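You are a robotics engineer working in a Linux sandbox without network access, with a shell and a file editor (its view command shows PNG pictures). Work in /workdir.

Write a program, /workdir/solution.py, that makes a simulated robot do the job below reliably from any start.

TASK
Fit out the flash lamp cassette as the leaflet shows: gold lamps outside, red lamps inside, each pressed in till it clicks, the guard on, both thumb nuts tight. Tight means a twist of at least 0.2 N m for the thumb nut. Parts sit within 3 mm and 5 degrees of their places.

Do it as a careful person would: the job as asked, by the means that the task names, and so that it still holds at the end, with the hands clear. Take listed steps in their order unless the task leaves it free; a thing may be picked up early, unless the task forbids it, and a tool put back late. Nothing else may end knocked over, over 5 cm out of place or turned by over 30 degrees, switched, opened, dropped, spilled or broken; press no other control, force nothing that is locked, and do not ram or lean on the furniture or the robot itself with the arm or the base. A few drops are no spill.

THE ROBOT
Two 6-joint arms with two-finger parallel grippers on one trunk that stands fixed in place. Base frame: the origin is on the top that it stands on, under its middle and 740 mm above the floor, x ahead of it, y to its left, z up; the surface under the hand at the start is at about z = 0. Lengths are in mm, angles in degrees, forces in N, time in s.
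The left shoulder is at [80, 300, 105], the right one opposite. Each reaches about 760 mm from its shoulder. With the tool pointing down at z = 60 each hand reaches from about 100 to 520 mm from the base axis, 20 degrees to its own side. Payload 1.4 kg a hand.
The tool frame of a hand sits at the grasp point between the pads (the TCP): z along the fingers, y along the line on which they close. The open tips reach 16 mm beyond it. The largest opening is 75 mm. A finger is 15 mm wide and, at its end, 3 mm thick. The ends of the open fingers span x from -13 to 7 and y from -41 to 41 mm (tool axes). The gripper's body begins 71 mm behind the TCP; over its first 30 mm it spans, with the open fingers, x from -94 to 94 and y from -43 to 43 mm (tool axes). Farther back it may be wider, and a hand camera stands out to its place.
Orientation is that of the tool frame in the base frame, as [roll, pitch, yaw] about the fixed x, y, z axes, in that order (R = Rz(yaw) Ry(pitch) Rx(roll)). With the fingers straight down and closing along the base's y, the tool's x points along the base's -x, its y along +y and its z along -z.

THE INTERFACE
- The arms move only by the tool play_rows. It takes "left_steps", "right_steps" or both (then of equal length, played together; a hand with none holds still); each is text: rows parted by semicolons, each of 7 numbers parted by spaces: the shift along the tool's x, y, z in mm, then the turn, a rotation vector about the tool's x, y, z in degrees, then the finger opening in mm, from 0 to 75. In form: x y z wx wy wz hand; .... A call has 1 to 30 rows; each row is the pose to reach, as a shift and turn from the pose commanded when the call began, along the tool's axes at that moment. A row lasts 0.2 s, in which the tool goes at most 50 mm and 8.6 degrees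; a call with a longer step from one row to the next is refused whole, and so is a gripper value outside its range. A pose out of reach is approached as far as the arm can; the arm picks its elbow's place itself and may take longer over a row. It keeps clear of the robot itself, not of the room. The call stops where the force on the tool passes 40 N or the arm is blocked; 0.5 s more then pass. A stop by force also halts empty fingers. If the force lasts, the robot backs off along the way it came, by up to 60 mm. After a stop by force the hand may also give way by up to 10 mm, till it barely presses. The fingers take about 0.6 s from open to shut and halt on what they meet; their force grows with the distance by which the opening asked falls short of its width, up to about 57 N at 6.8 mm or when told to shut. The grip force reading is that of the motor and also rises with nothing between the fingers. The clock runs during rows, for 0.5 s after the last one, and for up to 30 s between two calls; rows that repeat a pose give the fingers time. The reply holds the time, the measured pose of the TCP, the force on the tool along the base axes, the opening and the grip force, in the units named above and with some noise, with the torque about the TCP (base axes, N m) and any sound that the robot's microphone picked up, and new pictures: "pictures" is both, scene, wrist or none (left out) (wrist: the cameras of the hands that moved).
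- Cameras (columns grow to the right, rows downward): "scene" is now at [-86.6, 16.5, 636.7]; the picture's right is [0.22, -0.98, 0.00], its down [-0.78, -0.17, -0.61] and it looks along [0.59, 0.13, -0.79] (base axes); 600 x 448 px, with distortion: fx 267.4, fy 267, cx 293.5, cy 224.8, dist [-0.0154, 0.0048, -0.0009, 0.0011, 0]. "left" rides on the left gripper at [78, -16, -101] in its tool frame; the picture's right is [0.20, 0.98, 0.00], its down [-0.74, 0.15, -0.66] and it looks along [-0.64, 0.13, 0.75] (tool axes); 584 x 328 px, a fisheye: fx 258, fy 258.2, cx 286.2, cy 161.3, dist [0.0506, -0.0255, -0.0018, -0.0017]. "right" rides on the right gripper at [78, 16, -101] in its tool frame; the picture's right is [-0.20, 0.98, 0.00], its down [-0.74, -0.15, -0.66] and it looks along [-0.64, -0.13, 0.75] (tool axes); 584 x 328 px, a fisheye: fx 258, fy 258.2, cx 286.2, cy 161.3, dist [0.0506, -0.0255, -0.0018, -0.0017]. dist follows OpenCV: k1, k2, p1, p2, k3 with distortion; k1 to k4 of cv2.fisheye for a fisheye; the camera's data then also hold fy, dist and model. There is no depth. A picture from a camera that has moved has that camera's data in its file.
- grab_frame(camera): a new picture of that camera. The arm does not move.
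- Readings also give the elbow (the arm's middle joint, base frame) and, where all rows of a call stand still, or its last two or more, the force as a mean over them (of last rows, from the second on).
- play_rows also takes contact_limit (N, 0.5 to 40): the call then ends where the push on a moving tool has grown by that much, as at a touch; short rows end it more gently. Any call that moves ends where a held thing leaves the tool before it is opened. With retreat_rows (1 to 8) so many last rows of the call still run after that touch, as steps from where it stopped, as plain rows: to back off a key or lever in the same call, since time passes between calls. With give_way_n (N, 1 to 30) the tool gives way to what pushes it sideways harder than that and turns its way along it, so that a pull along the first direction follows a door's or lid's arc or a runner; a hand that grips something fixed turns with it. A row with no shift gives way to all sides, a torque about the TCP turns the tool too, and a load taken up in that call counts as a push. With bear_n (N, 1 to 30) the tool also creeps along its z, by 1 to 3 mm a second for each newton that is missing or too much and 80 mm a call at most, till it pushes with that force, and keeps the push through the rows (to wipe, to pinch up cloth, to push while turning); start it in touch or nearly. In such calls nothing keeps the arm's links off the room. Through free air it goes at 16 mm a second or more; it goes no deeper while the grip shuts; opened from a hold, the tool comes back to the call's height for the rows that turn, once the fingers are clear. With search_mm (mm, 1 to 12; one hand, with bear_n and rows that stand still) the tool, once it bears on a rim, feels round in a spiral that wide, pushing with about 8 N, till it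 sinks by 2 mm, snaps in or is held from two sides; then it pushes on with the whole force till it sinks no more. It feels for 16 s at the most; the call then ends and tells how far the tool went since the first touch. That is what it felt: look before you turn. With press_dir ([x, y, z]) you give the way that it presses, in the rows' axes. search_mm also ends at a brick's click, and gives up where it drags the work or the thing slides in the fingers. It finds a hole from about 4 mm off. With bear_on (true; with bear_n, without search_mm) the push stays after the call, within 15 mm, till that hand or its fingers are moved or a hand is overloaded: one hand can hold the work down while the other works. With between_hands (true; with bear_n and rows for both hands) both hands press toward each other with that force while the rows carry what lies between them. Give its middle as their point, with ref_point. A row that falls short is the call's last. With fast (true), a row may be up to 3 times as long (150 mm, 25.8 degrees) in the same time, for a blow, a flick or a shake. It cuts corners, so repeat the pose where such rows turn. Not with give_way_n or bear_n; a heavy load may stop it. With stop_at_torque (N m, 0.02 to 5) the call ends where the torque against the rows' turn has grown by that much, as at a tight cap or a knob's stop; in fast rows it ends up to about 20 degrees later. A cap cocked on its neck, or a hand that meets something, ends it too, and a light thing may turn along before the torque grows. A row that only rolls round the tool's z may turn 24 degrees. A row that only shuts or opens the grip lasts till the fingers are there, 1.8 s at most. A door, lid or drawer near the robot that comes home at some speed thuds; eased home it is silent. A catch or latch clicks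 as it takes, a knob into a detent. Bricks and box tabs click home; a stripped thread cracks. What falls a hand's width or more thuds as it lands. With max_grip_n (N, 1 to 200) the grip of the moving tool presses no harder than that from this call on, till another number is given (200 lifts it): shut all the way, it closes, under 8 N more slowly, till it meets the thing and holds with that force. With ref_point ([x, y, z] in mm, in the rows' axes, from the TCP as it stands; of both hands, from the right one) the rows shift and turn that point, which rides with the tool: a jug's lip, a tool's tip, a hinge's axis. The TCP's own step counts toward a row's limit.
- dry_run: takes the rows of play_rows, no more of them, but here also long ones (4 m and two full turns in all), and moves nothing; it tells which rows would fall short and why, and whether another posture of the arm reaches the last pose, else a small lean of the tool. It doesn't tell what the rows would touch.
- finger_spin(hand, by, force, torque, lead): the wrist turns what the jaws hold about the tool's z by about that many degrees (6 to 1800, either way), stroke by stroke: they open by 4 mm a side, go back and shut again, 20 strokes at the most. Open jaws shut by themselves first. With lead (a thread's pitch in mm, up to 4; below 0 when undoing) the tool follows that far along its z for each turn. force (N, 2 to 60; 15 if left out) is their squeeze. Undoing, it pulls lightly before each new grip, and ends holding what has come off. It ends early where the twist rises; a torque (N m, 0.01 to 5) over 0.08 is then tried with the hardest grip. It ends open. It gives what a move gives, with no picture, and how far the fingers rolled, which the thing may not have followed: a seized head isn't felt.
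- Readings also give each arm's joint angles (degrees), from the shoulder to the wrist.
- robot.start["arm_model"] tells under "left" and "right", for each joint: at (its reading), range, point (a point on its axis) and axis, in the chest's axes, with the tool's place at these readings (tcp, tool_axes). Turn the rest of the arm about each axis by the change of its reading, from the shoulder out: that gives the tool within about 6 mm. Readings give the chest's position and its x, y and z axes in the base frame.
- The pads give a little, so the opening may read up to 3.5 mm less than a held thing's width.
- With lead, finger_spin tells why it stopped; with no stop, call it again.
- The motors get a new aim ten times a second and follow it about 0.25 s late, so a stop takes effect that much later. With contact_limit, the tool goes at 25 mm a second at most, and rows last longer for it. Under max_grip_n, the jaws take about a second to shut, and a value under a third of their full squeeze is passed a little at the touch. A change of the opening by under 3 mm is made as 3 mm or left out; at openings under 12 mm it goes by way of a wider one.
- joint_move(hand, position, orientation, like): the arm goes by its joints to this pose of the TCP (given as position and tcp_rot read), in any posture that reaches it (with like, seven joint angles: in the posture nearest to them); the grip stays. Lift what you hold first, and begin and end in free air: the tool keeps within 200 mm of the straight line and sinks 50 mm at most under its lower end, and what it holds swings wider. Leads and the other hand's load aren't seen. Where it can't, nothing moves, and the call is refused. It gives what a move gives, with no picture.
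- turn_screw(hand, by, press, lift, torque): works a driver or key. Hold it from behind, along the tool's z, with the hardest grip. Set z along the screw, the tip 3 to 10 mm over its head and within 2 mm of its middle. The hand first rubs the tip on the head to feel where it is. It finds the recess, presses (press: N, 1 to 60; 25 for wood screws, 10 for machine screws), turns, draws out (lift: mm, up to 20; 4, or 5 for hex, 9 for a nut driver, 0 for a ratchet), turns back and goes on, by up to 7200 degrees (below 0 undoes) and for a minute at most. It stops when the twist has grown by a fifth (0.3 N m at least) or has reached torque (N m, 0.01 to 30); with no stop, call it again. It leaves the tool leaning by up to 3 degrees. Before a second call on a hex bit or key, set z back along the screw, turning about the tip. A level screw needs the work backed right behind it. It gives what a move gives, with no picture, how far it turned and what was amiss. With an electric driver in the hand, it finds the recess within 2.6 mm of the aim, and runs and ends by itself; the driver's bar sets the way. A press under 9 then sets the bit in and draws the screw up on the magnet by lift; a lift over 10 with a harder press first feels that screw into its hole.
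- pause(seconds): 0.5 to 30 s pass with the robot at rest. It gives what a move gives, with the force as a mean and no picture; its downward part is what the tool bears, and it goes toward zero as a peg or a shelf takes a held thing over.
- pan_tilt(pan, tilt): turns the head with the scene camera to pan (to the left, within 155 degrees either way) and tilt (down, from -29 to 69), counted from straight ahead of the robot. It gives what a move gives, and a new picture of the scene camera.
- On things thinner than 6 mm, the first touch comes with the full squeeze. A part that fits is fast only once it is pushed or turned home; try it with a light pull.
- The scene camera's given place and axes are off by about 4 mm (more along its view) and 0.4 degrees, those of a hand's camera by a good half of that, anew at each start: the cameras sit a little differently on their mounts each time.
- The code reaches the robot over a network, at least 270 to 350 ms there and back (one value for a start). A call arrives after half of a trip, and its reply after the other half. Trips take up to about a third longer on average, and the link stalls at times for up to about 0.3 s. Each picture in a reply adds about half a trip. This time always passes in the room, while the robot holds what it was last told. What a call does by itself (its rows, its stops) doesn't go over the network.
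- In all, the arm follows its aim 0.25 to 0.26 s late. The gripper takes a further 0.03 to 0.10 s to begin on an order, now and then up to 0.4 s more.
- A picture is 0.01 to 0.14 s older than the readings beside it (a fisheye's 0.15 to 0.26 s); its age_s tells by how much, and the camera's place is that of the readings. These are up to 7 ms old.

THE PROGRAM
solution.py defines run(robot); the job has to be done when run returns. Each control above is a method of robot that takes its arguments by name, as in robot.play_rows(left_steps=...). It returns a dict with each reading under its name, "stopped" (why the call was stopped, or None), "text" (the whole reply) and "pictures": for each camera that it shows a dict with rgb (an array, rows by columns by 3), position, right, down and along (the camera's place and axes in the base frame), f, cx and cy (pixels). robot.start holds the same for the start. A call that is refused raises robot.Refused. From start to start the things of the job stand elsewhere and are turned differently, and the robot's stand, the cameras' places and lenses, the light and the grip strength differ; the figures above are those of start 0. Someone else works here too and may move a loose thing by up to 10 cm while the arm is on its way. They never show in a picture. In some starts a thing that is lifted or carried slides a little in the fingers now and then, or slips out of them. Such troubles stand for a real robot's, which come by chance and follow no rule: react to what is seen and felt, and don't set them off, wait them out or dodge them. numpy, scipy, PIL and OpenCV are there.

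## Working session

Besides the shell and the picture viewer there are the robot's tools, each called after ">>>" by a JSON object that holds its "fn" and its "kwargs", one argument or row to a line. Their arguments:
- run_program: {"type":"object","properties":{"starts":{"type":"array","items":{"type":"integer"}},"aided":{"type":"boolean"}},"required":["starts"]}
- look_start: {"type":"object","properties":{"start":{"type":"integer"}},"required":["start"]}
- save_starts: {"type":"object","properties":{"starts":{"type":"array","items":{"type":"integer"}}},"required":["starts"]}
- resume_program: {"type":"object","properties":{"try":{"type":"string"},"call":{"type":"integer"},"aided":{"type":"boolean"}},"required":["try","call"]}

Start 0 reads:
time: 0.0
left_position: [396.9, 296.9, 114.0]
left_tcp_rot: [-179.8, -1.2, 179.9]
left_force: [-0.2, 0.4, 0.1]
left_torque: [-0.03, 0.01, 0.02]
left_gripper_width: 75.0
left_grasp_force: 0.0
left_joint angles: [0.4, 25.7, 0.0, 75.7, 79.8, 89.8, 0.3]
left_elbow: [193.8, 299.1, 343.1]
right_position: [397.6, -296.7, 121.2]
right_tcp_rot: [179.7, -1.6, -179.9]
right_force: [0.5, -0.8, 0.7]
right_torque: [-0.01, 0.01, -0.03]
right_gripper_width: 75.0
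right_grasp_force: 0.0
right_joint angles: [0.4, 26.2, 0.0, 73.4, 82.0, 89.7, 0.3]
right_elbow: [197.0, -299.0, 342.0]
chest position: [-0.0, -0.1, 105.0]
chest axes: [[1.0, 0.0, 0.0], [0.0, 1.0, 0.0], [0.0, 0.0, 1.0]]
head pan, tilt: [12.6, 52.6]
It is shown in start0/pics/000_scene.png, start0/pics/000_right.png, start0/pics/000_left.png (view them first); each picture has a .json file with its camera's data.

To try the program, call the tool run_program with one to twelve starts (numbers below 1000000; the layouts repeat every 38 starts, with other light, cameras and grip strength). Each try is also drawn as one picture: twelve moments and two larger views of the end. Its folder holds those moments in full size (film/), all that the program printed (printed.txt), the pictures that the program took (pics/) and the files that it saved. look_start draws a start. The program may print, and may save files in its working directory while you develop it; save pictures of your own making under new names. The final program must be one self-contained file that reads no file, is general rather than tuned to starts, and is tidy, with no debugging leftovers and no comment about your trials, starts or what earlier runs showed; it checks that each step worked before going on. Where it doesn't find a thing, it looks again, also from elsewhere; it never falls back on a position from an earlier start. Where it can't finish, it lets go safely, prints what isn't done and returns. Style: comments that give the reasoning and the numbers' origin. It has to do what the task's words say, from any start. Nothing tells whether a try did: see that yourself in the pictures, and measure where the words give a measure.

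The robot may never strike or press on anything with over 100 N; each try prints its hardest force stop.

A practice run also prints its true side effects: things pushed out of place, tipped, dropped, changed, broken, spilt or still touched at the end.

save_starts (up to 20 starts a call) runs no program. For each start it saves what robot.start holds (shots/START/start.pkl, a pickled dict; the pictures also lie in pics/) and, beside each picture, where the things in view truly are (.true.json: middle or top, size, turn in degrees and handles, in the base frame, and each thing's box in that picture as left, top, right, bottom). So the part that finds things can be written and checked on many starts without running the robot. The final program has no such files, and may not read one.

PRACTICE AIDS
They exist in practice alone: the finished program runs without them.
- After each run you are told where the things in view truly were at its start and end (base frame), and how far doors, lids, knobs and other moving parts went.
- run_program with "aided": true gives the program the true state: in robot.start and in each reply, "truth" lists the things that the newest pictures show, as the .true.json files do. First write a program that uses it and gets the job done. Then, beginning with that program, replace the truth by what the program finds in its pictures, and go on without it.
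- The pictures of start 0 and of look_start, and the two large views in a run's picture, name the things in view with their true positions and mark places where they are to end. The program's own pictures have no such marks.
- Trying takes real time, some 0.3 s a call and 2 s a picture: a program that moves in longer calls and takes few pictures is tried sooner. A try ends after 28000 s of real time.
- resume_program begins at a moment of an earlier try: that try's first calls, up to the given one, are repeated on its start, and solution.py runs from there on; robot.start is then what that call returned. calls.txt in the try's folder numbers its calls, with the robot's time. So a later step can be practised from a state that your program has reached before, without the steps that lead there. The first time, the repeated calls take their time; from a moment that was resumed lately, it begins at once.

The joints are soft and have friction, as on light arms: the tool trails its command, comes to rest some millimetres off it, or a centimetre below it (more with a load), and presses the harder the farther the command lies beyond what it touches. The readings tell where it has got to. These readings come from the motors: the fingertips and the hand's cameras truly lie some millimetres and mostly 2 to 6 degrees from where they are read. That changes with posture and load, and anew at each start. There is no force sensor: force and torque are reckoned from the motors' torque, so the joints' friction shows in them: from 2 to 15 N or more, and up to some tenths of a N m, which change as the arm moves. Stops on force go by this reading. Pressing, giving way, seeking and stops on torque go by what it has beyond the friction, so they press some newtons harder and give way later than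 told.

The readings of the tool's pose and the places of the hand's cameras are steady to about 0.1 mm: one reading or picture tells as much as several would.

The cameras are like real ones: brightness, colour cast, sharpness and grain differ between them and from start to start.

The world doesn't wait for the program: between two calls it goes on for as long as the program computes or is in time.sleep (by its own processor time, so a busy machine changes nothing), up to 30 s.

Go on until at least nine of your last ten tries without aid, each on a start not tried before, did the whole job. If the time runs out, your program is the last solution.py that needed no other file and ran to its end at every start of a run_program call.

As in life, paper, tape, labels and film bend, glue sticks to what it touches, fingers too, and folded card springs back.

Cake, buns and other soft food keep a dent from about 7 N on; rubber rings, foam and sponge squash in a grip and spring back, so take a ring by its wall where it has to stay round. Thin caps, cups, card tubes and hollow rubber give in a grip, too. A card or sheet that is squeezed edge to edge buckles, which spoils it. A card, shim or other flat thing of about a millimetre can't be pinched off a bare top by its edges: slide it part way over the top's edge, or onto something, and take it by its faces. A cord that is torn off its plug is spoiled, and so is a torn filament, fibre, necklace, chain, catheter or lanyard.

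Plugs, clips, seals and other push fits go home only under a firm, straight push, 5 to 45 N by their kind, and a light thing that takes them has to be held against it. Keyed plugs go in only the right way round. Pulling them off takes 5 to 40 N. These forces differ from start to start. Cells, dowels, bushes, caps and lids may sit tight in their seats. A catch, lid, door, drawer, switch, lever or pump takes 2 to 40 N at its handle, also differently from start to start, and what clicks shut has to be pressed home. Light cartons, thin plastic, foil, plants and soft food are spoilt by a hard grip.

```bash
cd /workdir; ls -laR . | head -50; cat start0/pics/*.json; nproc; free -g; python3 -c "import cv2, scipy, numpy; print(cv2.__version__, scipy.__version__, numpy.__version__)"; pip list 2>/dev/null
```

```text
.:
total 16
drwxr-xr-x  4 agent agent 4096 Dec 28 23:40 .
drwxr-xr-x 22 root  root  4096 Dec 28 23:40 ..
drwxr-xr-x  2 agent agent 4096 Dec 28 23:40 pics
drwxr-xr-x  3 agent agent 4096 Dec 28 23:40 start0

./pics:
total 8
drwxr-xr-x 2 agent agent 4096 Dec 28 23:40 .
drwxr-xr-x 4 agent agent 4096 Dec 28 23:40 ..

./start0:
total 12
drwxr-xr-x 3 agent agent 4096 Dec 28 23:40 .
drwxr-xr-x 4 agent agent 4096 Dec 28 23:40 ..
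drwxr-xr-x 2 agent agent 4096 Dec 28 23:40 pics

./start0/pics:
total 864
drwxr-xr-x 2 agent agent   4096 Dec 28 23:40 .
drwxr-xr-x 3 agent agent   4096 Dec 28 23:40 ..
-rw-r--r-- 1 agent agent    269 Jan  1  1970 000_left.json
-rw-r--r-- 1 agent agent 274067 Jan  1  1970 000_left.png
-rw-r--r-- 1 agent agent    271 Jan  1  1970 000_right.json
-rw-r--r-- 1 agent agent 225062 Jan  1  1970 000_right.png
-rw-r--r-- 1 agent agent    273 Jan  1  1970 000_scene.json
-rw-r--r-- 1 agent agent 363897 Jan  1  1970 000_scene.png
{"position": [320.4, 282.1, 216.4], "right": [-0.201, 0.9796, 0.001], "down": [0.752, 0.1536, 0.641], "along": [0.6278, 0.1296, -0.7675], "f": 258.0, "cx": 286.2, "cy": 161.3, "fy": 258.2, "dist": [0.0506, -0.0255, -0.0018, -0.0017], "model": "fisheye", "age_s": 0.179}{"position": [323.3, -281.0, 224.3], "right": [0.2019, 0.9794, 0.0], "down": [0.7558, -0.1558, 0.636], "along": [0.6229, -0.1284, -0.7717], "f": 258.0, "cx": 286.2, "cy": 161.3, "fy": 258.2, "dist": [0.0506, -0.0255, -0.0018, -0.0017], "model": "fisheye", "age_s": 0.221}{"position": [-86.6, 16.5, 636.7], "right": [0.2187, -0.9758, 0.0], "down": [-0.7753, -0.1738, -0.6072], "along": [0.5925, 0.1328, -0.7945], "f": 267.4, "cx": 293.5, "cy": 224.8, "fy": 267.0, "dist": [-0.0154, 0.0048, -0.0009, 0.0011, 0], "model": "radial", "age_s": 0.044}2
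               total        used        free      shared  buff/cache   available
Mem:               3           0           3           0           0           3
Swap:              0           0           0
4.12.0 1.16.1 2.3.5
```

View /workdir/start0/pics/000_scene.png

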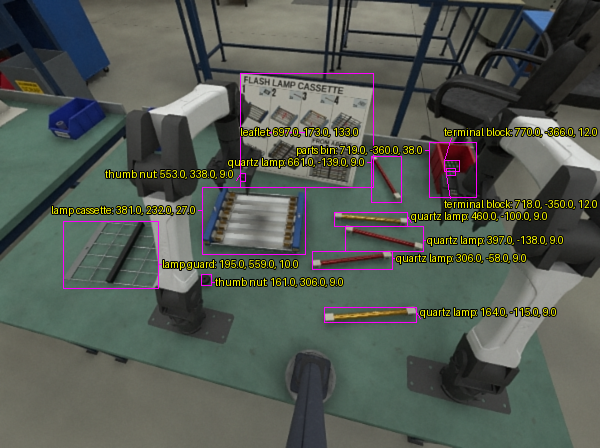

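View /workdir/start0/pics/000_left.png

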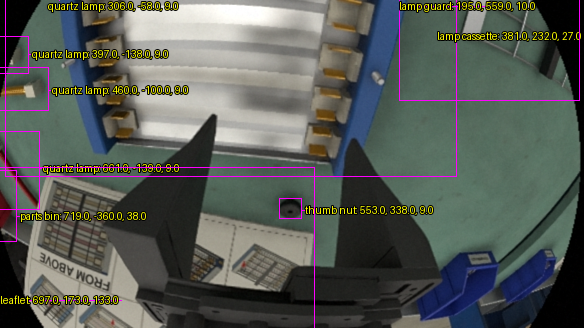

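View /workdir/start0/pics/000_right.png

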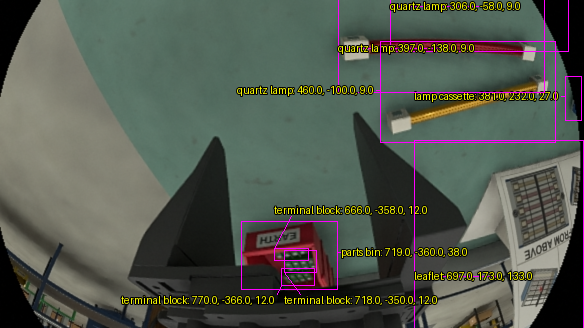

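>>> {"fn": "save_starts", "kwargs": {
  "starts": [0,1,2,3,4,5,6,7,8,9,10,11,12,13,14,15,16,17,18,19]
}}

```text
shots/0: start.pkl, pics/000_scene.true.json, pics/000_right.true.json, pics/000_left.true.json
shots/1: start.pkl, pics/000_scene.true.json, pics/000_right.true.json, pics/000_left.true.json
shots/2: start.pkl, pics/000_scene.true.json, pics/000_right.true.json, pics/000_left.true.json
shots/3: start.pkl, pics/000_scene.true.json, pics/000_right.true.json, pics/000_left.true.json
shots/4: start.pkl, pics/000_scene.true.json, pics/000_right.true.json, pics/000_left.true.json
shots/5: start.pkl, pics/000_scene.true.json, pics/000_right.true.json, pics/000_left.true.json
shots/6: start.pkl, pics/000_scene.true.json, pics/000_right.true.json, pics/000_left.true.json
shots/7: start.pkl, pics/000_scene.true.json, pics/000_right.true.json, pics/000_left.true.json
shots/8: start.pkl, pics/000_scene.true.json, pics/000_right.true.json, pics/000_left.true.json
shots/9: start.pkl, pics/000_scene.true.json, pics/000_right.true.json, pics/000_left.true.json
shots/10: start.pkl, pics/000_scene.true.json, pics/000_right.true.json, pics/000_left.true.json
shots/11: start.pkl, pics/000_scene.true.json, pics/000_right.true.json, pics/000_left.true.json
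shots/12: start.pkl, pics/000_scene.true.json, pics/000_right.true.json, pics/000_left.true.json
shots/13: start.pkl, pics/000_scene.true.json, pics/000_right.true.json, pics/000_left.true.json
shots/14: start.pkl, pics/000_scene.true.json, pics/000_right.true.json, pics/000_left.true.json
shots/15: start.pkl, pics/000_scene.true.json, pics/000_right.true.json, pics/000_left.true.json
shots/16: start.pkl, pics/000_scene.true.json, pics/000_right.true.json, pics/000_left.true.json
shots/17: start.pkl, pics/000_scene.true.json, pics/000_right.true.json, pics/000_left.true.json
shots/18: start.pkl, pics/000_scene.true.json, pics/000_right.true.json, pics/000_left.true.json
shots/19: start.pkl, pics/000_scene.true.json, pics/000_right.true.json, pics/000_left.true.json
```

>>> {"fn": "save_starts", "kwargs": {
  "starts": [20,21,22,23,24,25,26,27,28,29,30,31,32,33,34,35,36,37]
}}

```text
shots/20: start.pkl, pics/000_scene.true.json, pics/000_right.true.json, pics/000_left.true.json
shots/21: start.pkl, pics/000_scene.true.json, pics/000_right.true.json, pics/000_left.true.json
shots/22: start.pkl, pics/000_scene.true.json, pics/000_right.true.json, pics/000_left.true.json
shots/23: start.pkl, pics/000_scene.true.json, pics/000_right.true.json, pics/000_left.true.json
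shots/24: start.pkl, pics/000_scene.true.json, pics/000_right.true.json, pics/000_left.true.json
shots/25: start.pkl, pics/000_scene.true.json, pics/000_right.true.json, pics/000_left.true.json
shots/26: start.pkl, pics/000_scene.true.json, pics/000_right.true.json, pics/000_left.true.json
shots/27: start.pkl, pics/000_scene.true.json, pics/000_right.true.json, pics/000_left.true.json
shots/28: start.pkl, pics/000_scene.true.json, pics/000_right.true.json, pics/000_left.true.json
shots/29: start.pkl, pics/000_scene.true.json, pics/000_right.true.json, pics/000_left.true.json
shots/30: start.pkl, pics/000_scene.true.json, pics/000_right.true.json, pics/000_left.true.json
shots/31: start.pkl, pics/000_scene.true.json, pics/000_right.true.json, pics/000_left.true.json
shots/32: start.pkl, pics/000_scene.true.json, pics/000_right.true.json, pics/000_left.true.json
shots/33: start.pkl, pics/000_scene.true.json, pics/000_right.true.json, pics/000_left.true.json
shots/34: start.pkl, pics/000_scene.true.json, pics/000_right.true.json, pics/000_left.true.json
shots/35: start.pkl, pics/000_scene.true.json, pics/000_right.true.json, pics/000_left.true.json
shots/36: start.pkl, pics/000_scene.true.json, pics/000_right.true.json, pics/000_left.true.json
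shots/37: start.pkl, pics/000_scene.true.json, pics/000_right.true.json, pics/000_left.true.json
```

```bash
cd /workdir; ls -la shots/0 shots/0/pics; cat shots/0/pics/000_scene.true.json; python3 -c "
import pickle
d=pickle.load(open('shots/0/start.pkl','rb'))
for k,v in d.items():
    if k=='pictures':
        for c,p in v.items(): print(c,{a:(b if a!='rgb' else b.shape) for a,b in p.items()})
    else: print(k,':',v)
"
```

```text
shots/0:
total 1928
drwxr-xr-x  3 agent agent    4096 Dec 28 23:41 .
drwxr-xr-x 40 agent agent    4096 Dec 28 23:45 ..
drwxr-xr-x  2 agent agent    4096 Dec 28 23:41 pics
-rw-r--r--  1 agent agent 1960699 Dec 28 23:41 start.pkl

shots/0/pics:
total 868
drwxr-xr-x 2 agent agent   4096 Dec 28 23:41 .
drwxr-xr-x 3 agent agent   4096 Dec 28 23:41 ..
-rw-r--r-- 1 agent agent    269 Jan  1  1970 000_left.json
-rw-r--r-- 1 agent agent 270082 Jan  1  1970 000_left.png
-rw-r--r-- 1 agent agent   2208 Jan  1  1970 000_left.true.json
-rw-r--r-- 1 agent agent    271 Jan  1  1970 000_right.json
-rw-r--r-- 1 agent agent 222613 Jan  1  1970 000_right.png
-rw-r--r-- 1 agent agent   2217 Jan  1  1970 000_right.true.json
-rw-r--r-- 1 agent agent    273 Jan  1  1970 000_scene.json
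-rw-r--r-- 1 agent agent 358297 Jan  1  1970 000_scene.png
-rw-r--r-- 1 agent agent   2335 Jan  1  1970 000_scene.true.json
{"time_s": 0.0, "things": [{"name": "lamp cassette", "centre": [381.0, 232.0, 27.0], "size": [270.0, 208.0, 54.0], "yaw": -83.0, "tilt": 0, "foot_top_z": [0.0, 54.0], "box": [202, 187, 305, 254]}, {"name": "lamp guard", "centre": [195.0, 559.0, 10.0], "size": [270.0, 196.0, 20.0], "yaw": 97.0, "tilt": 0, "foot_top_z": [0.0, 20.0], "box": [63, 221, 158, 288]}, {"name": "quartz lamp", "centre": [164.0, -115.0, 9.0], "size": [216.0, 16.0, 18.0], "yaw": -73.0, "tilt": 0, "foot_top_z": [0.0, 18.0], "box": [324, 307, 416, 322]}, {"name": "quartz lamp", "centre": [306.0, -58.0, 9.0], "size": [216.0, 16.0, 18.0], "yaw": -70.0, "tilt": 0, "foot_top_z": [0.0, 18.0], "box": [312, 251, 392, 269]}, {"name": "quartz lamp", "centre": [397.0, -138.0, 9.0], "size": [216.0, 16.0, 18.0], "yaw": -95.0, "tilt": 0, "foot_top_z": [0.0, 18.0], "box": [345, 226, 423, 251]}, {"name": "quartz lamp", "centre": [661.0, -139.0, 9.0], "size": [216.0, 16.0, 18.0], "yaw": -156.0, "tilt": 0, "foot_top_z": [0.0, 18.0], "box": [371, 156, 401, 202]}, {"name": "quartz lamp", "centre": [460.0, -100.0, 9.0], "size": [216.0, 16.0, 18.0], "yaw": -84.0, "tilt": 0, "foot_top_z": [0.0, 18.0], "box": [334, 212, 407, 226]}, {"name": "thumb nut", "centre": [161.0, 306.0, 9.0], "size": [27.0, 27.0, 18.0], "yaw": 121.0, "tilt": 0, "foot_top_z": [0.0, 18.0], "box": [201, 274, 211, 285]}, {"name": "thumb nut", "centre": [553.0, 338.0, 9.0], "size": [27.0, 27.0, 18.0], "yaw": -149.0, "tilt": 0, "foot_top_z": [0.0, 18.0], "box": [240, 173, 245, 181]}, {"name": "terminal block", "centre": [666.0, -358.0, 12.0], "size": [52.0, 36.0, 16.0], "yaw": 98.0, "tilt": 0, "foot_top_z": [4.0, 20.0]}, {"name": "leaflet",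 "centre": [697.0, 173.0, 133.0], "size": [420.0, 193.0, 265.0], "yaw": -92.0, "tilt": 0, "foot_top_z": [0.0, 265.0], "box": [240, 73, 373, 187]}, {"name": "terminal block", "centre": [718.0, -350.0, 12.0], "size": [52.0, 36.0, 16.0], "yaw": 91.0, "tilt": 0, "foot_top_z": [4.0, 20.0], "box": [446, 168, 455, 175]}, {"name": "parts bin", "centre": [719.0, -360.0, 38.0], "size": [105.0, 182.0, 76.0], "yaw": -86.0, "tilt": 0, "foot_top_z": [0.0, 76.0], "box": [429, 142, 476, 197]}, {"name": "terminal block", "centre": [770.0, -366.0, 12.0], "size": [52.0, 36.0, 16.0], "yaw": 97.0, "tilt": 0, "foot_top_z": [4.0, 20.0], "box": [444, 160, 459, 171]}]}stopped : None
text : time: 0.0
left_position: [396.9, 296.9, 114.0]
left_tcp_rot: [-179.8, -1.2, 179.9]
left_force: [-0.2, 0.4, 0.1]
left_torque: [-0.03, 0.01, 0.02]
left_gripper_width: 75.0
left_grasp_force: 0.0
left_joint angles: [0.4, 25.7, 0.0, 75.7, 79.8, 89.8, 0.3]
left_elbow: [193.8, 299.1, 343.1]
right_position: [397.6, -296.7, 121.2]
right_tcp_rot: [179.7, -1.6, -179.9]
right_force: [0.5, -0.8, 0.7]
right_torque: [-0.01, 0.01, -0.03]
right_gripper_width: 75.0
right_grasp_force: 0.0
right_joint angles: [0.4, 26.2, 0.0, 73.4, 82.0, 89.7, 0.3]
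right_elbow: [197.0, -299.0, 342.0]
chest position: [-0.0, -0.1, 105.0]
chest axes: [[1.0, 0.0, 0.0], [0.0, 1.0, 0.0], [0.0, 0.0, 1.0]]
head pan, tilt: [12.6, 52.6]
time : 0.0
left_position : [396.9, 296.9, 114.0]
left_tcp_rot : [-179.8, -1.2, 179.9]
left_force : [-0.2, 0.4, 0.1]
left_torque : [-0.03, 0.01, 0.02]
left_gripper_width : 75.0
left_grasp_force : 0.0
left_joint angles : [0.4, 25.7, 0.0, 75.7, 79.8, 89.8, 0.3]
left_elbow : [193.8, 299.1, 343.1]
right_position : [397.6, -296.7, 121.2]
right_tcp_rot : [179.7, -1.6, -179.9]
right_force : [0.5, -0.8, 0.7]
right_torque : [-0.01, 0.01, -0.03]
right_gripper_width : 75.0
right_grasp_force : 0.0
right_joint angles : [0.4, 26.2, 0.0, 73.4, 82.0, 89.7, 0.3]
right_elbow : [197.0, -299.0, 342.0]
chest position : [-0.0, -0.1, 105.0]
chest axes : [[1.0, 0.0, 0.0], [0.0, 1.0, 0.0], [0.0, 0.0, 1.0]]
head pan, tilt : [12.6, 52.6]
scene {'position': array([-86.6,  16.5, 636.7]), 'right': array([ 0.2187, -0.9758,  0.    ]), 'down': array([-0.7753, -0.1738, -0.6072]), 'along': array([ 0.5925,  0.1328, -0.7945]), 'f': 267.4, 'cx': 293.5, 'cy': 224.8, 'fy': 267.0, 'dist': array([-0.0154,  0.0048, -0.0009,  0.0011,  0.    ]), 'model': 'radial', 'age_s': 0.044, 'rgb': (448, 600, 3)}
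right {'position': array([ 323.3, -281. ,  224.3]), 'right': array([0.2019, 0.9794, 0.    ]), 'down': array([ 0.7558, -0.1558,  0.636 ]), 'along': array([ 0.6229, -0.1284, -0.7717]), 'f': 258.0, 'cx': 286.2, 'cy': 161.3, 'fy': 258.2, 'dist': array([ 0.0506, -0.0255, -0.0018, -0.0017]), 'model': 'fisheye', 'age_s': 0.221, 'rgb': (328, 584, 3)}
left {'position': array([320.4, 282.1, 216.4]), 'right': array([-0.201 ,  0.9796,  0.001 ]), 'down': array([0.752 , 0.1536, 0.641 ]), 'along': array([ 0.6278,  0.1296, -0.7675]), 'f': 258.0, 'cx': 286.2, 'cy': 161.3, 'fy': 258.2, 'dist': array([ 0.0506, -0.0255, -0.0018, -0.0017]), 'model': 'fisheye', 'age_s': 0.179, 'rgb': (328, 584, 3)}
arm_model : {'left': {'at': [0.38, 25.67, 0.0, 75.74, 79.83, 89.77, 0.27], 'range': [[-148.0, 173.0], [-88.0, 118.0], [0.0, 0.0], [2.0, 175.0], [-88.0, 88.0], [2.0, 178.0], [-118.0, 118.0]], 'point': [[60.0, 300.0, -40.9], [80.0, 299.8, 0.0], [80.0, 299.8, 0.0], [194.4, 299.1, 238.0], [446.4, 297.4, 248.3], [484.3, 297.2, 173.4], [444.0, 297.3, 139.0]], 'axis': [[0.0, 0.0, -1.0], [0.0066, 1.0, 0.0], [0.0, 0.0, 0.0], [0.0066, 1.0, 0.0], [0.0066, 1.0, 0.0], [0.9997, -0.0066, -0.0217], [0.0217, 0.0039, 0.9998]], 'slides': [False, False, False, False, False, False, False], 'tcp': [397.2, 296.9, 9.0], 'tool_axes': [[-0.9998, 0.0018, 0.0217], [0.0017, 1.0, -0.004], [-0.0217, -0.0039, -0.9998]]}, 'right': {'at': [0.35, 26.23, 0.0, 73.36, 82.02, 89.72, 0.28], 'range': [[-148.0, 173.0], [-88.0, 118.0], [0.0, 0.0], [2.0, 175.0], [-88.0, 88.0], [2.0, 178.0], [-118.0, 118.0]], 'point': [[60.0, -300.0, -40.9], [80.0, -299.9, 0.0], [80.0, -299.9, 0.0], [196.7, -299.1, 236.9], [448.2, -297.6, 255.2], [485.7, -297.4, 180.1], [445.2, -297.4, 145.9]], 'axis': [[0.0, 0.0, 1.0], [-0.0062, 1.0, 0.0], [0.0, 0.0, 0.0], [-0.0062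, 1.0, 0.0], [-0.0062, 1.0, 0.0], [-0.9996, -0.0062, 0.0281], [-0.0281, 0.0046, -0.9996]], 'slides': [False, False, False, False, False, False, False], 'tcp': [397.5, -296.9, 16.2], 'tool_axes': [[-0.9996, -0.0013, 0.0281], [-0.0011, 1.0, 0.0047], [-0.0281, 0.0046, -0.9996]]}}
```

```bash
cd /workdir; mkdir -p v; cat > dump.py <<'E'
import json,pickle,glob
for s in range(38):
    t={}
    for c in ['scene','left','right']:
        for th in json.load(open(f'shots/{s}/pics/000_{c}.true.json'))['things']:
            t[(th['name'],tuple(th['centre']))]=th
    d=pickle.load(open(f'shots/{s}/start.pkl','rb'))
    print('==',s,d['head pan, tilt'],d['left_position'],d['right_position'],d['pictures']['scene']['position'],d['pictures']['scene']['f'],d['pictures']['left']['f'])
    by={}
    for (n,c),th in t.items():
        by.setdefault(n,[]).append(th)
    for n in sorted(by):
        if n=='terminal block': continue
        print('   ',n,by[n][0]['size'],' '.join(f"({th['centre'][0]:.0f},{th['centre'][1]:.0f},{th['centre'][2]:.0f}|{th['yaw']:.0f})" for th in by[n]))
E
python3 dump.py
```

```text
== 0 [12.6, 52.6] [396.9, 296.9, 114.0] [397.6, -296.7, 121.2] [-86.6  16.5 636.7] 267.4 258.0
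    lamp cassette [270.0, 208.0, 54.0] (381,232,27|-83)
    lamp guard [270.0, 196.0, 20.0] (195,559,10|97)
    leaflet [420.0, 193.0, 265.0] (697,173,133|-92)
    parts bin [105.0, 182.0, 76.0] (719,-360,38|-86)
    quartz lamp [216.0, 16.0, 18.0] (164,-115,9|-73) (306,-58,9|-70) (397,-138,9|-95) (661,-139,9|-156) (460,-100,9|-84)
    thumb nut [27.0, 27.0, 18.0] (161,306,9|121) (553,338,9|-149)
== 1 [-1.1, 56.7] [398.6, 297.0, 114.9] [397.4, -296.9, 120.6] [-89.   -1.4 631.5] 234.1 258.0
    lamp cassette [270.0, 208.0, 54.0] (401,215,27|-93)
    lamp guard [270.0, 196.0, 20.0] (426,592,10|164)
    leaflet [420.0, 193.0, 265.0] (704,120,133|-96)
    parts bin [105.0, 182.0, 76.0] (719,-360,38|-86)
    quartz lamp [216.0, 16.0, 18.0] (298,-230,9|-110) (176,46,9|94) (380,-115,9|-89) (557,163,9|91) (472,-88,9|-121)
    thumb nut [27.0, 27.0, 18.0] (310,398,9|104) (228,288,9|106)
== 2 [14.7, 57.4] [397.6, 297.1, 102.5] [397.2, -297.1, 121.6] [-92.1  17.9 630.6] 304.5 258.0
    lamp cassette [270.0, 208.0, 54.0] (421,67,27|-90)
    lamp guard [270.0, 196.0, 20.0] (300,484,10|-74)
    leaflet [420.0, 193.0, 265.0] (703,189,133|-92)
    parts bin [105.0, 182.0, 76.0] (719,-460,38|-86)
    quartz lamp [216.0, 16.0, 18.0] (337,-203,9|-89) (189,-125,9|91) (391,-221,9|-87) (558,-302,9|112) (472,-220,9|94)
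    thumb nut [27.0, 27.0, 18.0] (253,172,9|168) (307,264,9|-12)
== 3 [6.0, 52.1] [397.4, 296.8, 112.4] [398.3, -297.1, 119.2] [-84.6   8.  637.4] 273.6 258.0
    lamp cassette [270.0, 208.0, 54.0] (449,-13,27|-86)
    lamp guard [270.0, 196.0, 20.0] (424,327,10|120)
    leaflet [420.0, 193.0, 265.0] (716,-66,133|-93)
    parts bin [105.0, 182.0, 76.0] (719,560,38|-86) (719,-560,38|-86)
    quartz lamp [216.0, 16.0, 18.0] (240,-310,9|126) (160,-82,9|106) (369,-334,9|-79) (547,-390,9|105) (467,-329,9|-94)
    thumb nut [27.0, 27.0, 18.0] (128,234,9|38) (203,100,9|-35)
== 4 [5.9, 61.6] [396.6, 297.2, 114.0] [397.8, -297.0, 121.2] [-95.    6.8 625.6] 259.1 258.0
    lamp cassette [270.0, 208.0, 54.0] (396,142,27|-85)
    lamp guard [270.0, 196.0, 20.0] (416,481,10|94)
    leaflet [420.0, 193.0, 265.0] (693,182,133|-89)
    parts bin [105.0, 182.0, 76.0] (719,-460,38|-86)
    quartz lamp [216.0, 16.0, 18.0] (137,-134,9|-77) (198,33,9|-93) (572,-252,9|74) (497,-161,9|95) (396,-146,9|79)
    thumb nut [27.0, 27.0, 18.0] (248,205,9|-90) (225,427,9|60)
== 5 [10.4, 64.1] [398.4, 296.9, 114.8] [396.6, -297.4, 121.9] [-98.7  11.2 622.8] 318.1 258.0
    lamp cassette [270.0, 208.0, 54.0] (347,85,27|1)
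    lamp guard [270.0, 196.0, 20.0] (377,436,10|-92)
    leaflet [420.0, 193.0, 265.0] (638,270,133|-84)
    parts bin [105.0, 182.0, 76.0] (669,-410,38|-86)
    quartz lamp [216.0, 16.0, 18.0] (338,-171,9|-82) (146,-158,9|166) (166,55,9|-96) (600,-233,9|113) (431,-228,9|-85)
    thumb nut [27.0, 27.0, 18.0] (165,246,9|48) (433,253,9|-35)
== 6 [-0.7, 57.6] [397.9, 297.0, 107.2] [397.9, -296.9, 120.2] [-90.1  -0.8 630.3] 280.3 258.0
    lamp cassette [270.0, 208.0, 54.0] (409,8,27|175)
    lamp guard [270.0, 196.0, 20.0] (327,367,10|78)
    leaflet [420.0, 193.0, 265.0] (685,27,133|-94)
    parts bin [105.0, 182.0, 76.0] (719,560,38|-86) (719,-560,38|-86)
    quartz lamp [216.0, 16.0, 18.0] (140,-76,9|-72) (217,-404,9|69) (328,-272,9|-78) (571,-320,9|-49) (468,-307,9|-91)
    thumb nut [27.0, 27.0, 18.0] (327,165,9|67) (168,84,9|19)
== 7 [22.0, 61.8] [394.9, 296.7, 114.5] [397.4, -296.8, 121.2] [-99.6  24.4 625.4] 291.5 258.0
    lamp cassette [270.0, 208.0, 54.0] (369,220,27|-6)
    lamp guard [270.0, 196.0, 20.0] (407,594,10|81)
    leaflet [420.0, 193.0, 265.0] (698,164,133|-88)
    parts bin [105.0, 182.0, 76.0] (719,-360,38|-86)
    quartz lamp [216.0, 16.0, 18.0] (342,-150,9|-88) (107,-109,9|-11) (436,-114,9|-90) (546,66,9|-89) (597,-190,9|-140)
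    thumb nut [27.0, 27.0, 18.0] (249,598,9|-135) (145,260,9|45)
== 8 [10.7, 60.2] [397.6, 296.8, 103.9] [397.5, -297.4, 120.6] [-94.1  12.4 627.3] 241.2 258.0
    lamp cassette [270.0, 208.0, 54.0] (399,184,27|-90)
    lamp guard [270.0, 196.0, 20.0] (396,488,10|-98)
    leaflet [420.0, 193.0, 265.0] (685,131,133|-89)
    parts bin [105.0, 182.0, 76.0] (719,-360,38|-86)
    quartz lamp [216.0, 16.0, 18.0] (344,-82,9|-86) (115,-95,9|-170) (390,-100,9|-89) (528,-108,9|-73) (441,-108,9|80)
    thumb nut [27.0, 27.0, 18.0] (141,225,9|46) (224,393,9|-53)
== 9 [19.1, 62.4] [398.2, 296.9, 113.4] [398.3, -296.8, 120.5] [-99.1  21.  624.6] 245.2 258.0
    lamp cassette [270.0, 208.0, 54.0] (324,226,27|79)
    lamp guard [270.0, 196.0, 20.0] (389,593,10|-87)
    leaflet [420.0, 193.0, 265.0] (644,160,133|-87)
    parts bin [105.0, 182.0, 76.0] (669,-410,38|-86)
    quartz lamp [216.0, 16.0, 18.0] (122,-4,9|-69) (70,-168,9|163) (278,-183,9|-75) (552,-226,9|-99) (351,-98,9|-95)
    thumb nut [27.0, 27.0, 18.0] (91,142,9|78) (137,453,9|61)
== 10 [1.8, 57.4] [398.4, 296.8, 113.6] [397.2, -297.0, 121.5] [-89.7   2.1 630.7] 283.1 258.0
    lamp cassette [270.0, 208.0, 54.0] (365,18,27|-88)
    lamp guard [270.0, 196.0, 20.0] (428,371,10|-90)
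    leaflet [420.0, 193.0, 265.0] (674,115,133|-86)
    parts bin [105.0, 182.0, 76.0] (719,-510,38|-86)
    quartz lamp [216.0, 16.0, 18.0] (315,-324,9|77) (150,67,9|85) (399,-282,9|-94) (658,-238,9|-150) (486,-278,9|-114)
    thumb nut [27.0, 27.0, 18.0] (197,342,9|147)
== 11 [-19.8, 53.6] [396.4, 297.0, 113.8] [397.3, -296.8, 120.6] [-90.2 -25.1 635.4] 245.4 258.0
    lamp cassette [270.0, 208.0, 54.0] (270,-145,27|179)
    lamp guard [270.0, 196.0, 20.0] (415,203,10|87)
    leaflet [420.0, 193.0, 265.0] (713,-296,133|-87)
    parts bin [105.0, 182.0, 76.0] (719,360,38|-86)
    quartz lamp [216.0, 16.0, 18.0] (285,-372,9|-162) (148,-521,9|44) (484,-250,9|99) (509,-562,9|118) (383,-571,9|-70)
    thumb nut [27.0, 27.0, 18.0] (524,23,9|97) (478,-36,9|-25)
== 12 [6.9, 57.4] [398.3, 297.0, 110.5] [398.8, -298.3, 119.1] [-90.3   8.5 630.6] 245.3 258.0
    lamp cassette [270.0, 208.0, 54.0] (328,115,27|90)
    lamp guard [270.0, 196.0, 20.0] (341,446,10|-23)
    leaflet [420.0, 193.0, 265.0] (676,174,133|-90)
    parts bin [105.0, 182.0, 76.0] (719,-460,38|-86)
    quartz lamp [216.0, 16.0, 18.0] (226,-300,9|-48) (284,-70,9|-6) (373,-250,9|-75) (570,-218,9|55) (456,-164,9|-94)
    thumb nut [27.0, 27.0, 18.0] (109,175,9|13) (123,44,9|94)
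== 13 [-2.5, 57.5] [397.3, 296.8, 116.8] [397.1, -297.0, 123.9] [-89.9  -3.1 630.4] 293.5 258.0
    lamp cassette [270.0, 208.0, 54.0] (390,-11,27|-171)
    lamp guard [270.0, 196.0, 20.0] (428,286,10|-88)
    leaflet [420.0, 193.0, 265.0] (699,-19,133|-97)
    parts bin [105.0, 182.0, 76.0] (719,-560,38|-86) (719,560,38|-86)
    quartz lamp [216.0, 16.0, 18.0] (169,-51,9|-67) (191,-305,9|113) (351,-279,9|96) (564,-353,9|132) (461,-339,9|-90)
    thumb nut [27.0, 27.0, 18.0] (252,144,9|179) (196,224,9|-177)
== 14 [-4.4, 55.9] [394.8, 296.4, 114.7] [397.6, -297.3, 121.0] [-88.3  -5.5 632.5] 295.0 258.0
    lamp cassette [270.0, 208.0, 54.0] (385,21,27|-85)
    lamp guard [270.0, 196.0, 20.0] (309,326,10|-90)
    leaflet [420.0, 193.0, 265.0] (696,1,133|-89)
    parts bin [105.0, 182.0, 76.0] (719,-560,38|-86) (719,560,38|-86)
    quartz lamp [216.0, 16.0, 18.0] (332,-329,9|-97) (191,-415,9|46) (392,-274,9|-89) (495,-363,9|-91) (549,-265,9|-94)
    thumb nut [27.0, 27.0, 18.0] (133,93,9|3) (215,70,9|-171)
== 15 [11.0, 53.1] [396.6, 297.2, 114.2] [397.7, -297.0, 121.1] [-86.5  14.3 636.1] 233.7 258.0
    lamp cassette [270.0, 208.0, 54.0] (395,97,27|-86)
    lamp guard [270.0, 196.0, 20.0] (301,471,10|-98)
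    leaflet [420.0, 193.0, 265.0] (735,111,133|-90)
    parts bin [105.0, 182.0, 76.0] (719,-460,38|-86)
    quartz lamp [216.0, 16.0, 18.0] (328,-236,9|-90) (192,-79,9|114) (588,-126,9|-86) (513,-243,9|-85) (403,-216,9|100)
    thumb nut [27.0, 27.0, 18.0] (175,129,9|135) (144,203,9|-151)
== 16 [4.2, 57.8] [396.6, 296.9, 113.8] [398.3, -297.1, 120.7] [-90.4   5.1 630.1] 309.2 258.0
    lamp cassette [270.0, 208.0, 54.0] (386,213,27|-78)
    lamp guard [270.0, 196.0, 20.0] (434,539,10|82)
    leaflet [420.0, 193.0, 265.0] (706,295,133|-82)
    parts bin [105.0, 182.0, 76.0] (719,-360,38|-86)
    quartz lamp [216.0, 16.0, 18.0] (325,-91,9|-93) (109,7,9|-89) (377,-177,9|-84) (550,-75,9|108) (444,-114,9|-87)
    thumb nut [27.0, 27.0, 18.0] (153,303,9|58) (224,45,9|-101)
== 17 [-0.5, 57.1] [397.8, 296.6, 106.4] [397.8, -297.3, 120.8] [-8.940e+01 -6.000e-01  6.311e+02] 286.1 258.0
    lamp cassette [270.0, 208.0, 54.0] (259,-47,27|-178)
    lamp guard [270.0, 196.0, 20.0] (418,340,10|-108)
    leaflet [420.0, 193.0, 265.0] (691,118,133|-86)
    parts bin [105.0, 182.0, 76.0] (719,560,38|-86) (719,-560,38|-86)
    quartz lamp [216.0, 16.0, 18.0] (433,-305,9|-86) (192,-371,9|126) (321,-326,9|-77) (641,-254,9|-113) (488,-1,9|-79)
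    thumb nut [27.0, 27.0, 18.0] (215,382,9|152) (156,112,9|131)
== 18 [12.4, 61.5] [398.0, 296.8, 108.5] [398.1, -296.8, 120.4] [-96.   14.  625.7] 249.3 258.0
    lamp cassette [270.0, 208.0, 54.0] (383,239,27|-5)
    lamp guard [270.0, 196.0, 20.0] (543,475,10|179)
    leaflet [420.0, 193.0, 265.0] (710,94,133|-94)
    parts bin [105.0, 182.0, 76.0] (719,-460,38|-86)
    quartz lamp [216.0, 16.0, 18.0] (442,42,9|178) (219,-147,9|-84) (339,-188,9|-103) (538,-132,9|-85) (449,-206,9|-116)
    thumb nut [27.0, 27.0, 18.0] (204,447,9|-122) (563,243,9|-125)
== 19 [22.5, 63.9] [397.4, 296.6, 113.9] [398.2, -296.8, 120.2] [-102.1   24.   623.1] 258.4 258.0
    lamp cassette [270.0, 208.0, 54.0] (390,200,27|-90)
    lamp guard [270.0, 196.0, 20.0] (373,559,10|105)
    leaflet [420.0, 193.0, 265.0] (707,150,133|-91)
    parts bin [105.0, 182.0, 76.0] (719,-360,38|-86)
    quartz lamp [216.0, 16.0, 18.0] (343,-102,9|94) (102,152,9|162) (246,-118,9|-77) (522,-99,9|94) (436,-180,9|-113)
    thumb nut [27.0, 27.0, 18.0] (106,467,9|89) (522,369,9|64)
== 20 [21.2, 62.3] [397.7, 297.2, 113.7] [397.7, -297.5, 120.4] [-99.8  23.3 624.8] 232.3 258.0
    lamp cassette [270.0, 208.0, 54.0] (402,264,27|-7)
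    lamp guard [270.0, 196.0, 20.0] (390,620,10|174)
    leaflet [420.0, 193.0, 265.0] (718,228,133|-85)
    parts bin [105.0, 182.0, 76.0] (719,-360,38|-86)
    quartz lamp [216.0, 16.0, 18.0] (364,-125,9|-74) (281,-177,9|82) (155,-23,9|68) (520,-138,9|-101) (437,-84,9|-93)
    thumb nut [27.0, 27.0, 18.0] (151,255,9|95) (273,426,9|-14)
== 21 [11.5, 63.4] [398.0, 296.3, 105.1] [398.2, -296.8, 120.3] [-98.   12.6 623.7] 245.5 258.0
    lamp cassette [270.0, 208.0, 54.0] (428,131,27|-112)
    lamp guard [270.0, 196.0, 20.0] (432,511,10|71)
    leaflet [420.0, 193.0, 265.0] (726,49,133|-92)
    parts bin [105.0, 182.0, 76.0] (719,-460,38|-86)
    quartz lamp [216.0, 16.0, 18.0] (93,-46,9|-86) (316,-303,9|140) (297,-117,9|162) (531,-287,9|-107) (451,-167,9|81)
    thumb nut [27.0, 27.0, 18.0] (177,202,9|50)
== 22 [3.4, 60.9] [396.9, 297.1, 113.0] [398.1, -297.5, 120.2] [-93.9   3.9 626.4] 237.9 258.0
    lamp cassette [270.0, 208.0, 54.0] (317,67,27|-175)
    lamp guard [270.0, 196.0, 20.0] (390,425,10|-5)
    leaflet [420.0, 193.0, 265.0] (666,68,133|-90)
    parts bin [105.0, 182.0, 76.0] (719,-560,38|-86) (719,560,38|-86)
    quartz lamp [216.0, 16.0, 18.0] (254,-154,9|174) (209,-300,9|77) (398,-277,9|-88) (456,-290,9|-78) (608,-358,9|-142)
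    thumb nut [27.0, 27.0, 18.0] (333,259,9|-173) (505,114,9|-40)
== 23 [6.6, 55.6] [396.7, 296.8, 118.0] [397.8, -297.1, 125.0] [-88.3   8.3 632.9] 251.8 258.0
    lamp cassette [270.0, 208.0, 54.0] (421,213,27|-13)
    lamp guard [270.0, 196.0, 20.0] (402,574,10|165)
    leaflet [420.0, 193.0, 265.0] (696,130,133|-90)
    parts bin [105.0, 182.0, 76.0] (719,-360,38|-86)
    quartz lamp [216.0, 16.0, 18.0] (489,-190,9|112) (313,39,9|-177) (398,-139,9|-90) (215,-125,9|-157) (568,-155,9|-86)
    thumb nut [27.0, 27.0, 18.0] (193,299,9|84) (164,474,9|-93)
== 24 [12.6, 51.7] [396.2, 296.9, 116.3] [398.0, -297.1, 120.9] [-85.7  16.6 637.9] 263.3 258.0
    lamp cassette [270.0, 208.0, 54.0] (429,168,27|-1)
    lamp guard [270.0, 196.0, 20.0] (450,496,10|-77)
    leaflet [420.0, 193.0, 265.0] (705,5,133|-85)
    parts bin [105.0, 182.0, 76.0] (719,-460,38|-86)
    quartz lamp [216.0, 16.0, 18.0] (328,-274,9|-81) (233,-153,9|-68) (387,-181,9|-89) (560,-271,9|-88) (490,-211,9|109)
    thumb nut [27.0, 27.0, 18.0] (249,504,9|66) (182,166,9|-64)
== 25 [8.9, 60.1] [213.8, 511.2, 116.0] [397.6, -296.7, 121.2] [-93.7  10.4 627.3] 246.5 258.0
    lamp cassette [270.0, 208.0, 54.0] (355,247,27|-91)
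    lamp guard [270.0, 196.0, 20.0] (448,634,10|-52)
    parts bin [105.0, 182.0, 76.0] (719,-360,38|-86)
    quartz lamp [216.0, 16.0, 18.0] (352,-60,9|-86) (143,142,9|76) (612,-175,9|-72) (442,-22,9|106) (185,-131,9|131)
    thumb nut [27.0, 27.0, 18.0] (165,373,9|-73) (315,434,9|-108)
== 26 [16.1, 56.8] [214.0, 514.6, 124.1] [399.0, -297.2, 125.9] [-91.9  19.7 631.3] 260.5 258.0
    lamp cassette [270.0, 208.0, 54.0] (342,207,27|-161)
    lamp guard [270.0, 196.0, 20.0] (529,535,10|177)
    parts bin [105.0, 182.0, 76.0] (719,-360,38|-86)
    quartz lamp [216.0, 16.0, 18.0] (290,-75,9|-100) (108,-50,9|-112) (365,-125,9|-101) (487,-190,9|90) (443,-132,9|-93)
    thumb nut [27.0, 27.0, 18.0] (273,441,9|-117) (203,446,9|-84)
== 27 [11.6, 63.3] [396.2, 296.9, 114.1] [397.4, -296.7, 121.3] [-97.9  12.7 623.7] 231.2 258.0
    lamp cassette [270.0, 208.0, 54.0] (393,142,27|-5)
    lamp guard [270.0, 196.0, 20.0] (280,613,10|-149)
    leaflet [420.0, 193.0, 265.0] (662,272,133|-90)
    parts bin [105.0, 182.0, 76.0] (719,-360,38|-86)
    quartz lamp [216.0, 16.0, 18.0] (122,14,9|-86) (345,-209,9|71) (635,-151,9|72) (515,-100,9|-92) (448,-143,9|-97)
    thumb nut [27.0, 27.0, 18.0] (309,390,9|171) (141,231,9|77)
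== 28 [10.2, 50.7] [397.3, 297.2, 113.4] [397.9, -296.8, 119.8] [-84.1  13.6 639.2] 252.6 258.0
    lamp cassette [270.0, 208.0, 54.0] (428,123,27|-81)
    lamp guard [270.0, 196.0, 20.0] (393,486,10|-6)
    leaflet [420.0, 193.0, 265.0] (721,124,133|-94)
    parts bin [105.0, 182.0, 76.0] (719,-460,38|-86)
    quartz lamp [216.0, 16.0, 18.0] (188,1,9|125) (241,-249,9|-101) (350,-239,9|-62) (608,-212,9|-53) (462,-177,9|-102)
    thumb nut [27.0, 27.0, 18.0] (372,322,9|-69)
== 29 [5.7, 54.2] [397.6, 297.0, 102.0] [397.3, -297.3, 120.8] [-86.7   7.2 634.6] 310.2 258.0
    lamp cassette [270.0, 208.0, 54.0] (393,71,27|179)
    lamp guard [270.0, 196.0, 20.0] (423,389,10|96)
    leaflet [420.0, 193.0, 265.0] (717,97,133|-91)
    parts bin [105.0, 182.0, 76.0] (719,-460,38|-86)
    quartz lamp [216.0, 16.0, 18.0] (322,-274,9|80) (142,-103,9|123) (382,-232,9|-92) (524,-209,9|-79) (439,-289,9|101)
    thumb nut [27.0, 27.0, 18.0] (234,368,9|48) (389,212,9|-94)
== 30 [3.9, 58.6] [397.2, 297.3, 112.4] [398.5, -297.2, 119.9] [-91.4   4.6 629.1] 307.8 258.0
    lamp cassette [270.0, 208.0, 54.0] (316,-25,27|11)
    lamp guard [270.0, 196.0, 20.0] (291,341,10|-10)
    leaflet [420.0, 193.0, 265.0] (686,-105,133|-90)
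    parts bin [105.0, 182.0, 76.0] (719,-560,38|-86) (719,560,38|-86)
    quartz lamp [216.0, 16.0, 18.0] (341,-338,9|-86) (232,-329,9|-97) (409,-279,9|-89) (512,-309,9|-79) (454,-314,9|-86)
    thumb nut [27.0, 27.0, 18.0] (97,49,9|177) (530,178,9|-93)
== 31 [14.2, 54.2] [397.3, 297.6, 104.7] [398.5, -297.3, 122.3] [-88.7  18.1 634.6] 316.4 258.0
    lamp cassette [270.0, 208.0, 54.0] (362,143,27|-98)
    lamp guard [270.0, 196.0, 20.0] (384,450,10|-92)
    leaflet [420.0, 193.0, 265.0] (655,158,133|-88)
    parts bin [105.0, 182.0, 76.0] (669,-410,38|-86)
    quartz lamp [216.0, 16.0, 18.0] (265,-144,9|-88) (227,-140,9|-92) (347,-260,9|-113) (546,-200,9|173) (132,-132,9|84)
    thumb nut [27.0, 27.0, 18.0] (177,284,9|161) (57,473,9|-142)
== 32 [6.2, 56.1] [398.4, 296.9, 113.9] [397.4, -296.9, 121.4] [-88.8   7.8 632.2] 243.0 258.0
    lamp cassette [270.0, 208.0, 54.0] (370,67,27|14)
    lamp guard [270.0, 196.0, 20.0] (446,493,10|-170)
    leaflet [420.0, 193.0, 265.0] (658,62,133|-90)
    parts bin [105.0, 182.0, 76.0] (719,-510,38|-86)
    quartz lamp [216.0, 16.0, 18.0] (323,-234,9|-82) (208,-349,9|64) (411,-299,9|-90) (611,-185,9|-5) (465,-213,9|-96)
    thumb nut [27.0, 27.0, 18.0] (376,298,9|71) (372,246,9|-18)
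== 33 [1.0, 55.9] [398.1, 296.8, 113.9] [398.0, -297.2, 120.3] [-88.2   1.3 632.4] 254.4 258.0
    lamp cassette [270.0, 208.0, 54.0] (434,79,27|-101)
    lamp guard [270.0, 196.0, 20.0] (451,404,10|81)
    leaflet [420.0, 193.0, 265.0] (698,151,133|-94)
    parts bin [105.0, 182.0, 76.0] (719,-510,38|-86)
    quartz lamp [216.0, 16.0, 18.0] (329,-243,9|-86) (235,-263,9|-104) (132,-103,9|-8) (561,-215,9|-65) (400,-263,9|-94)
    thumb nut [27.0, 27.0, 18.0] (279,267,9|-122) (255,91,9|29)
== 34 [1.5, 49.5] [398.1, 297.4, 117.3] [398.2, -297.1, 120.4] [-81.8   2.1 640.8] 239.6 258.0
    lamp cassette [270.0, 208.0, 54.0] (413,-26,27|4)
    lamp guard [270.0, 196.0, 20.0] (357,365,10|70)
    leaflet [420.0, 193.0, 265.0] (680,-8,133|-87)
    parts bin [105.0, 182.0, 76.0] (719,-560,38|-86) (719,560,38|-86)
    quartz lamp [216.0, 16.0, 18.0] (269,-333,9|-94) (137,-49,9|80) (360,-315,9|-69) (573,-364,9|-48) (445,-306,9|-87)
    thumb nut [27.0, 27.0, 18.0] (443,167,9|9) (180,210,9|-138)
== 35 [8.2, 59.8] [396.2, 296.7, 105.5] [398.1, -297.1, 122.8] [-93.2   9.6 627.7] 251.3 258.0
    lamp cassette [270.0, 208.0, 54.0] (275,129,27|178)
    lamp guard [270.0, 196.0, 20.0] (438,450,10|-87)
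    leaflet [420.0, 193.0, 265.0] (711,204,133|-90)
    parts bin [105.0, 182.0, 76.0] (719,-460,38|-86)
    quartz lamp [216.0, 16.0, 18.0] (329,-144,9|-77) (270,-208,9|-92) (222,-184,9|-90) (445,-302,9|65) (545,-205,9|-80)
    thumb nut [27.0, 27.0, 18.0] (156,275,9|-57) (236,285,9|-10)
== 36 [10.7, 59.5] [396.5, 296.8, 113.4] [398.4, -296.7, 120.1] [-93.3  12.6 628.1] 315.5 258.0
    lamp cassette [270.0, 208.0, 54.0] (398,82,27|-96)
    lamp guard [270.0, 196.0, 20.0] (404,409,10|-98)
    leaflet [420.0, 193.0, 265.0] (668,15,133|-92)
    parts bin [105.0, 182.0, 76.0] (669,-460,38|-86)
    quartz lamp [216.0, 16.0, 18.0] (232,-169,9|-93) (155,-116,9|97) (292,-224,9|-85) (518,-273,9|-94) (406,-208,9|-81)
    thumb nut [27.0, 27.0, 18.0] (244,314,9|-43) (245,5,9|-68)
== 37 [4.6, 55.9] [267.3, 470.4, 112.6] [398.2, -297.1, 120.5] [-88.4   5.8 632.5] 311.8 258.0
    lamp cassette [270.0, 208.0, 54.0] (341,115,27|50)
    lamp guard [270.0, 196.0, 20.0] (398,526,10|-50)
    parts bin [105.0, 182.0, 76.0] (719,-460,38|-86)
    quartz lamp [216.0, 16.0, 18.0] (333,-270,9|86) (235,-298,9|-70) (381,-181,9|-88) (615,-290,9|-130) (480,-245,9|-86)
    thumb nut [27.0, 27.0, 18.0] (108,411,9|-104) (206,435,9|-167)
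```

```bash
cd /workdir; python3 -c "
import cv2,numpy as np
for k in range(0,38,9):
    ims=[cv2.imread(f'shots/{s}/pics/000_scene.png') for s in range(k,min(k+9,38))]
    while len(ims)<9: ims.append(np.zeros_like(ims[0]))
    cv2.imwrite(f'v/scenes{k}.png',np.vstack([np.hstack(ims[i:i+3]) for i in (0,3,6)]))
im=cv2.imread('shots/0/pics/000_scene.png')
cv2.imwrite('v/a.png',cv2.resize(im[60:340,50:440],None,fx=4,fy=4,interpolation=cv2.INTER_CUBIC))
"
```

```text
(no output)
```

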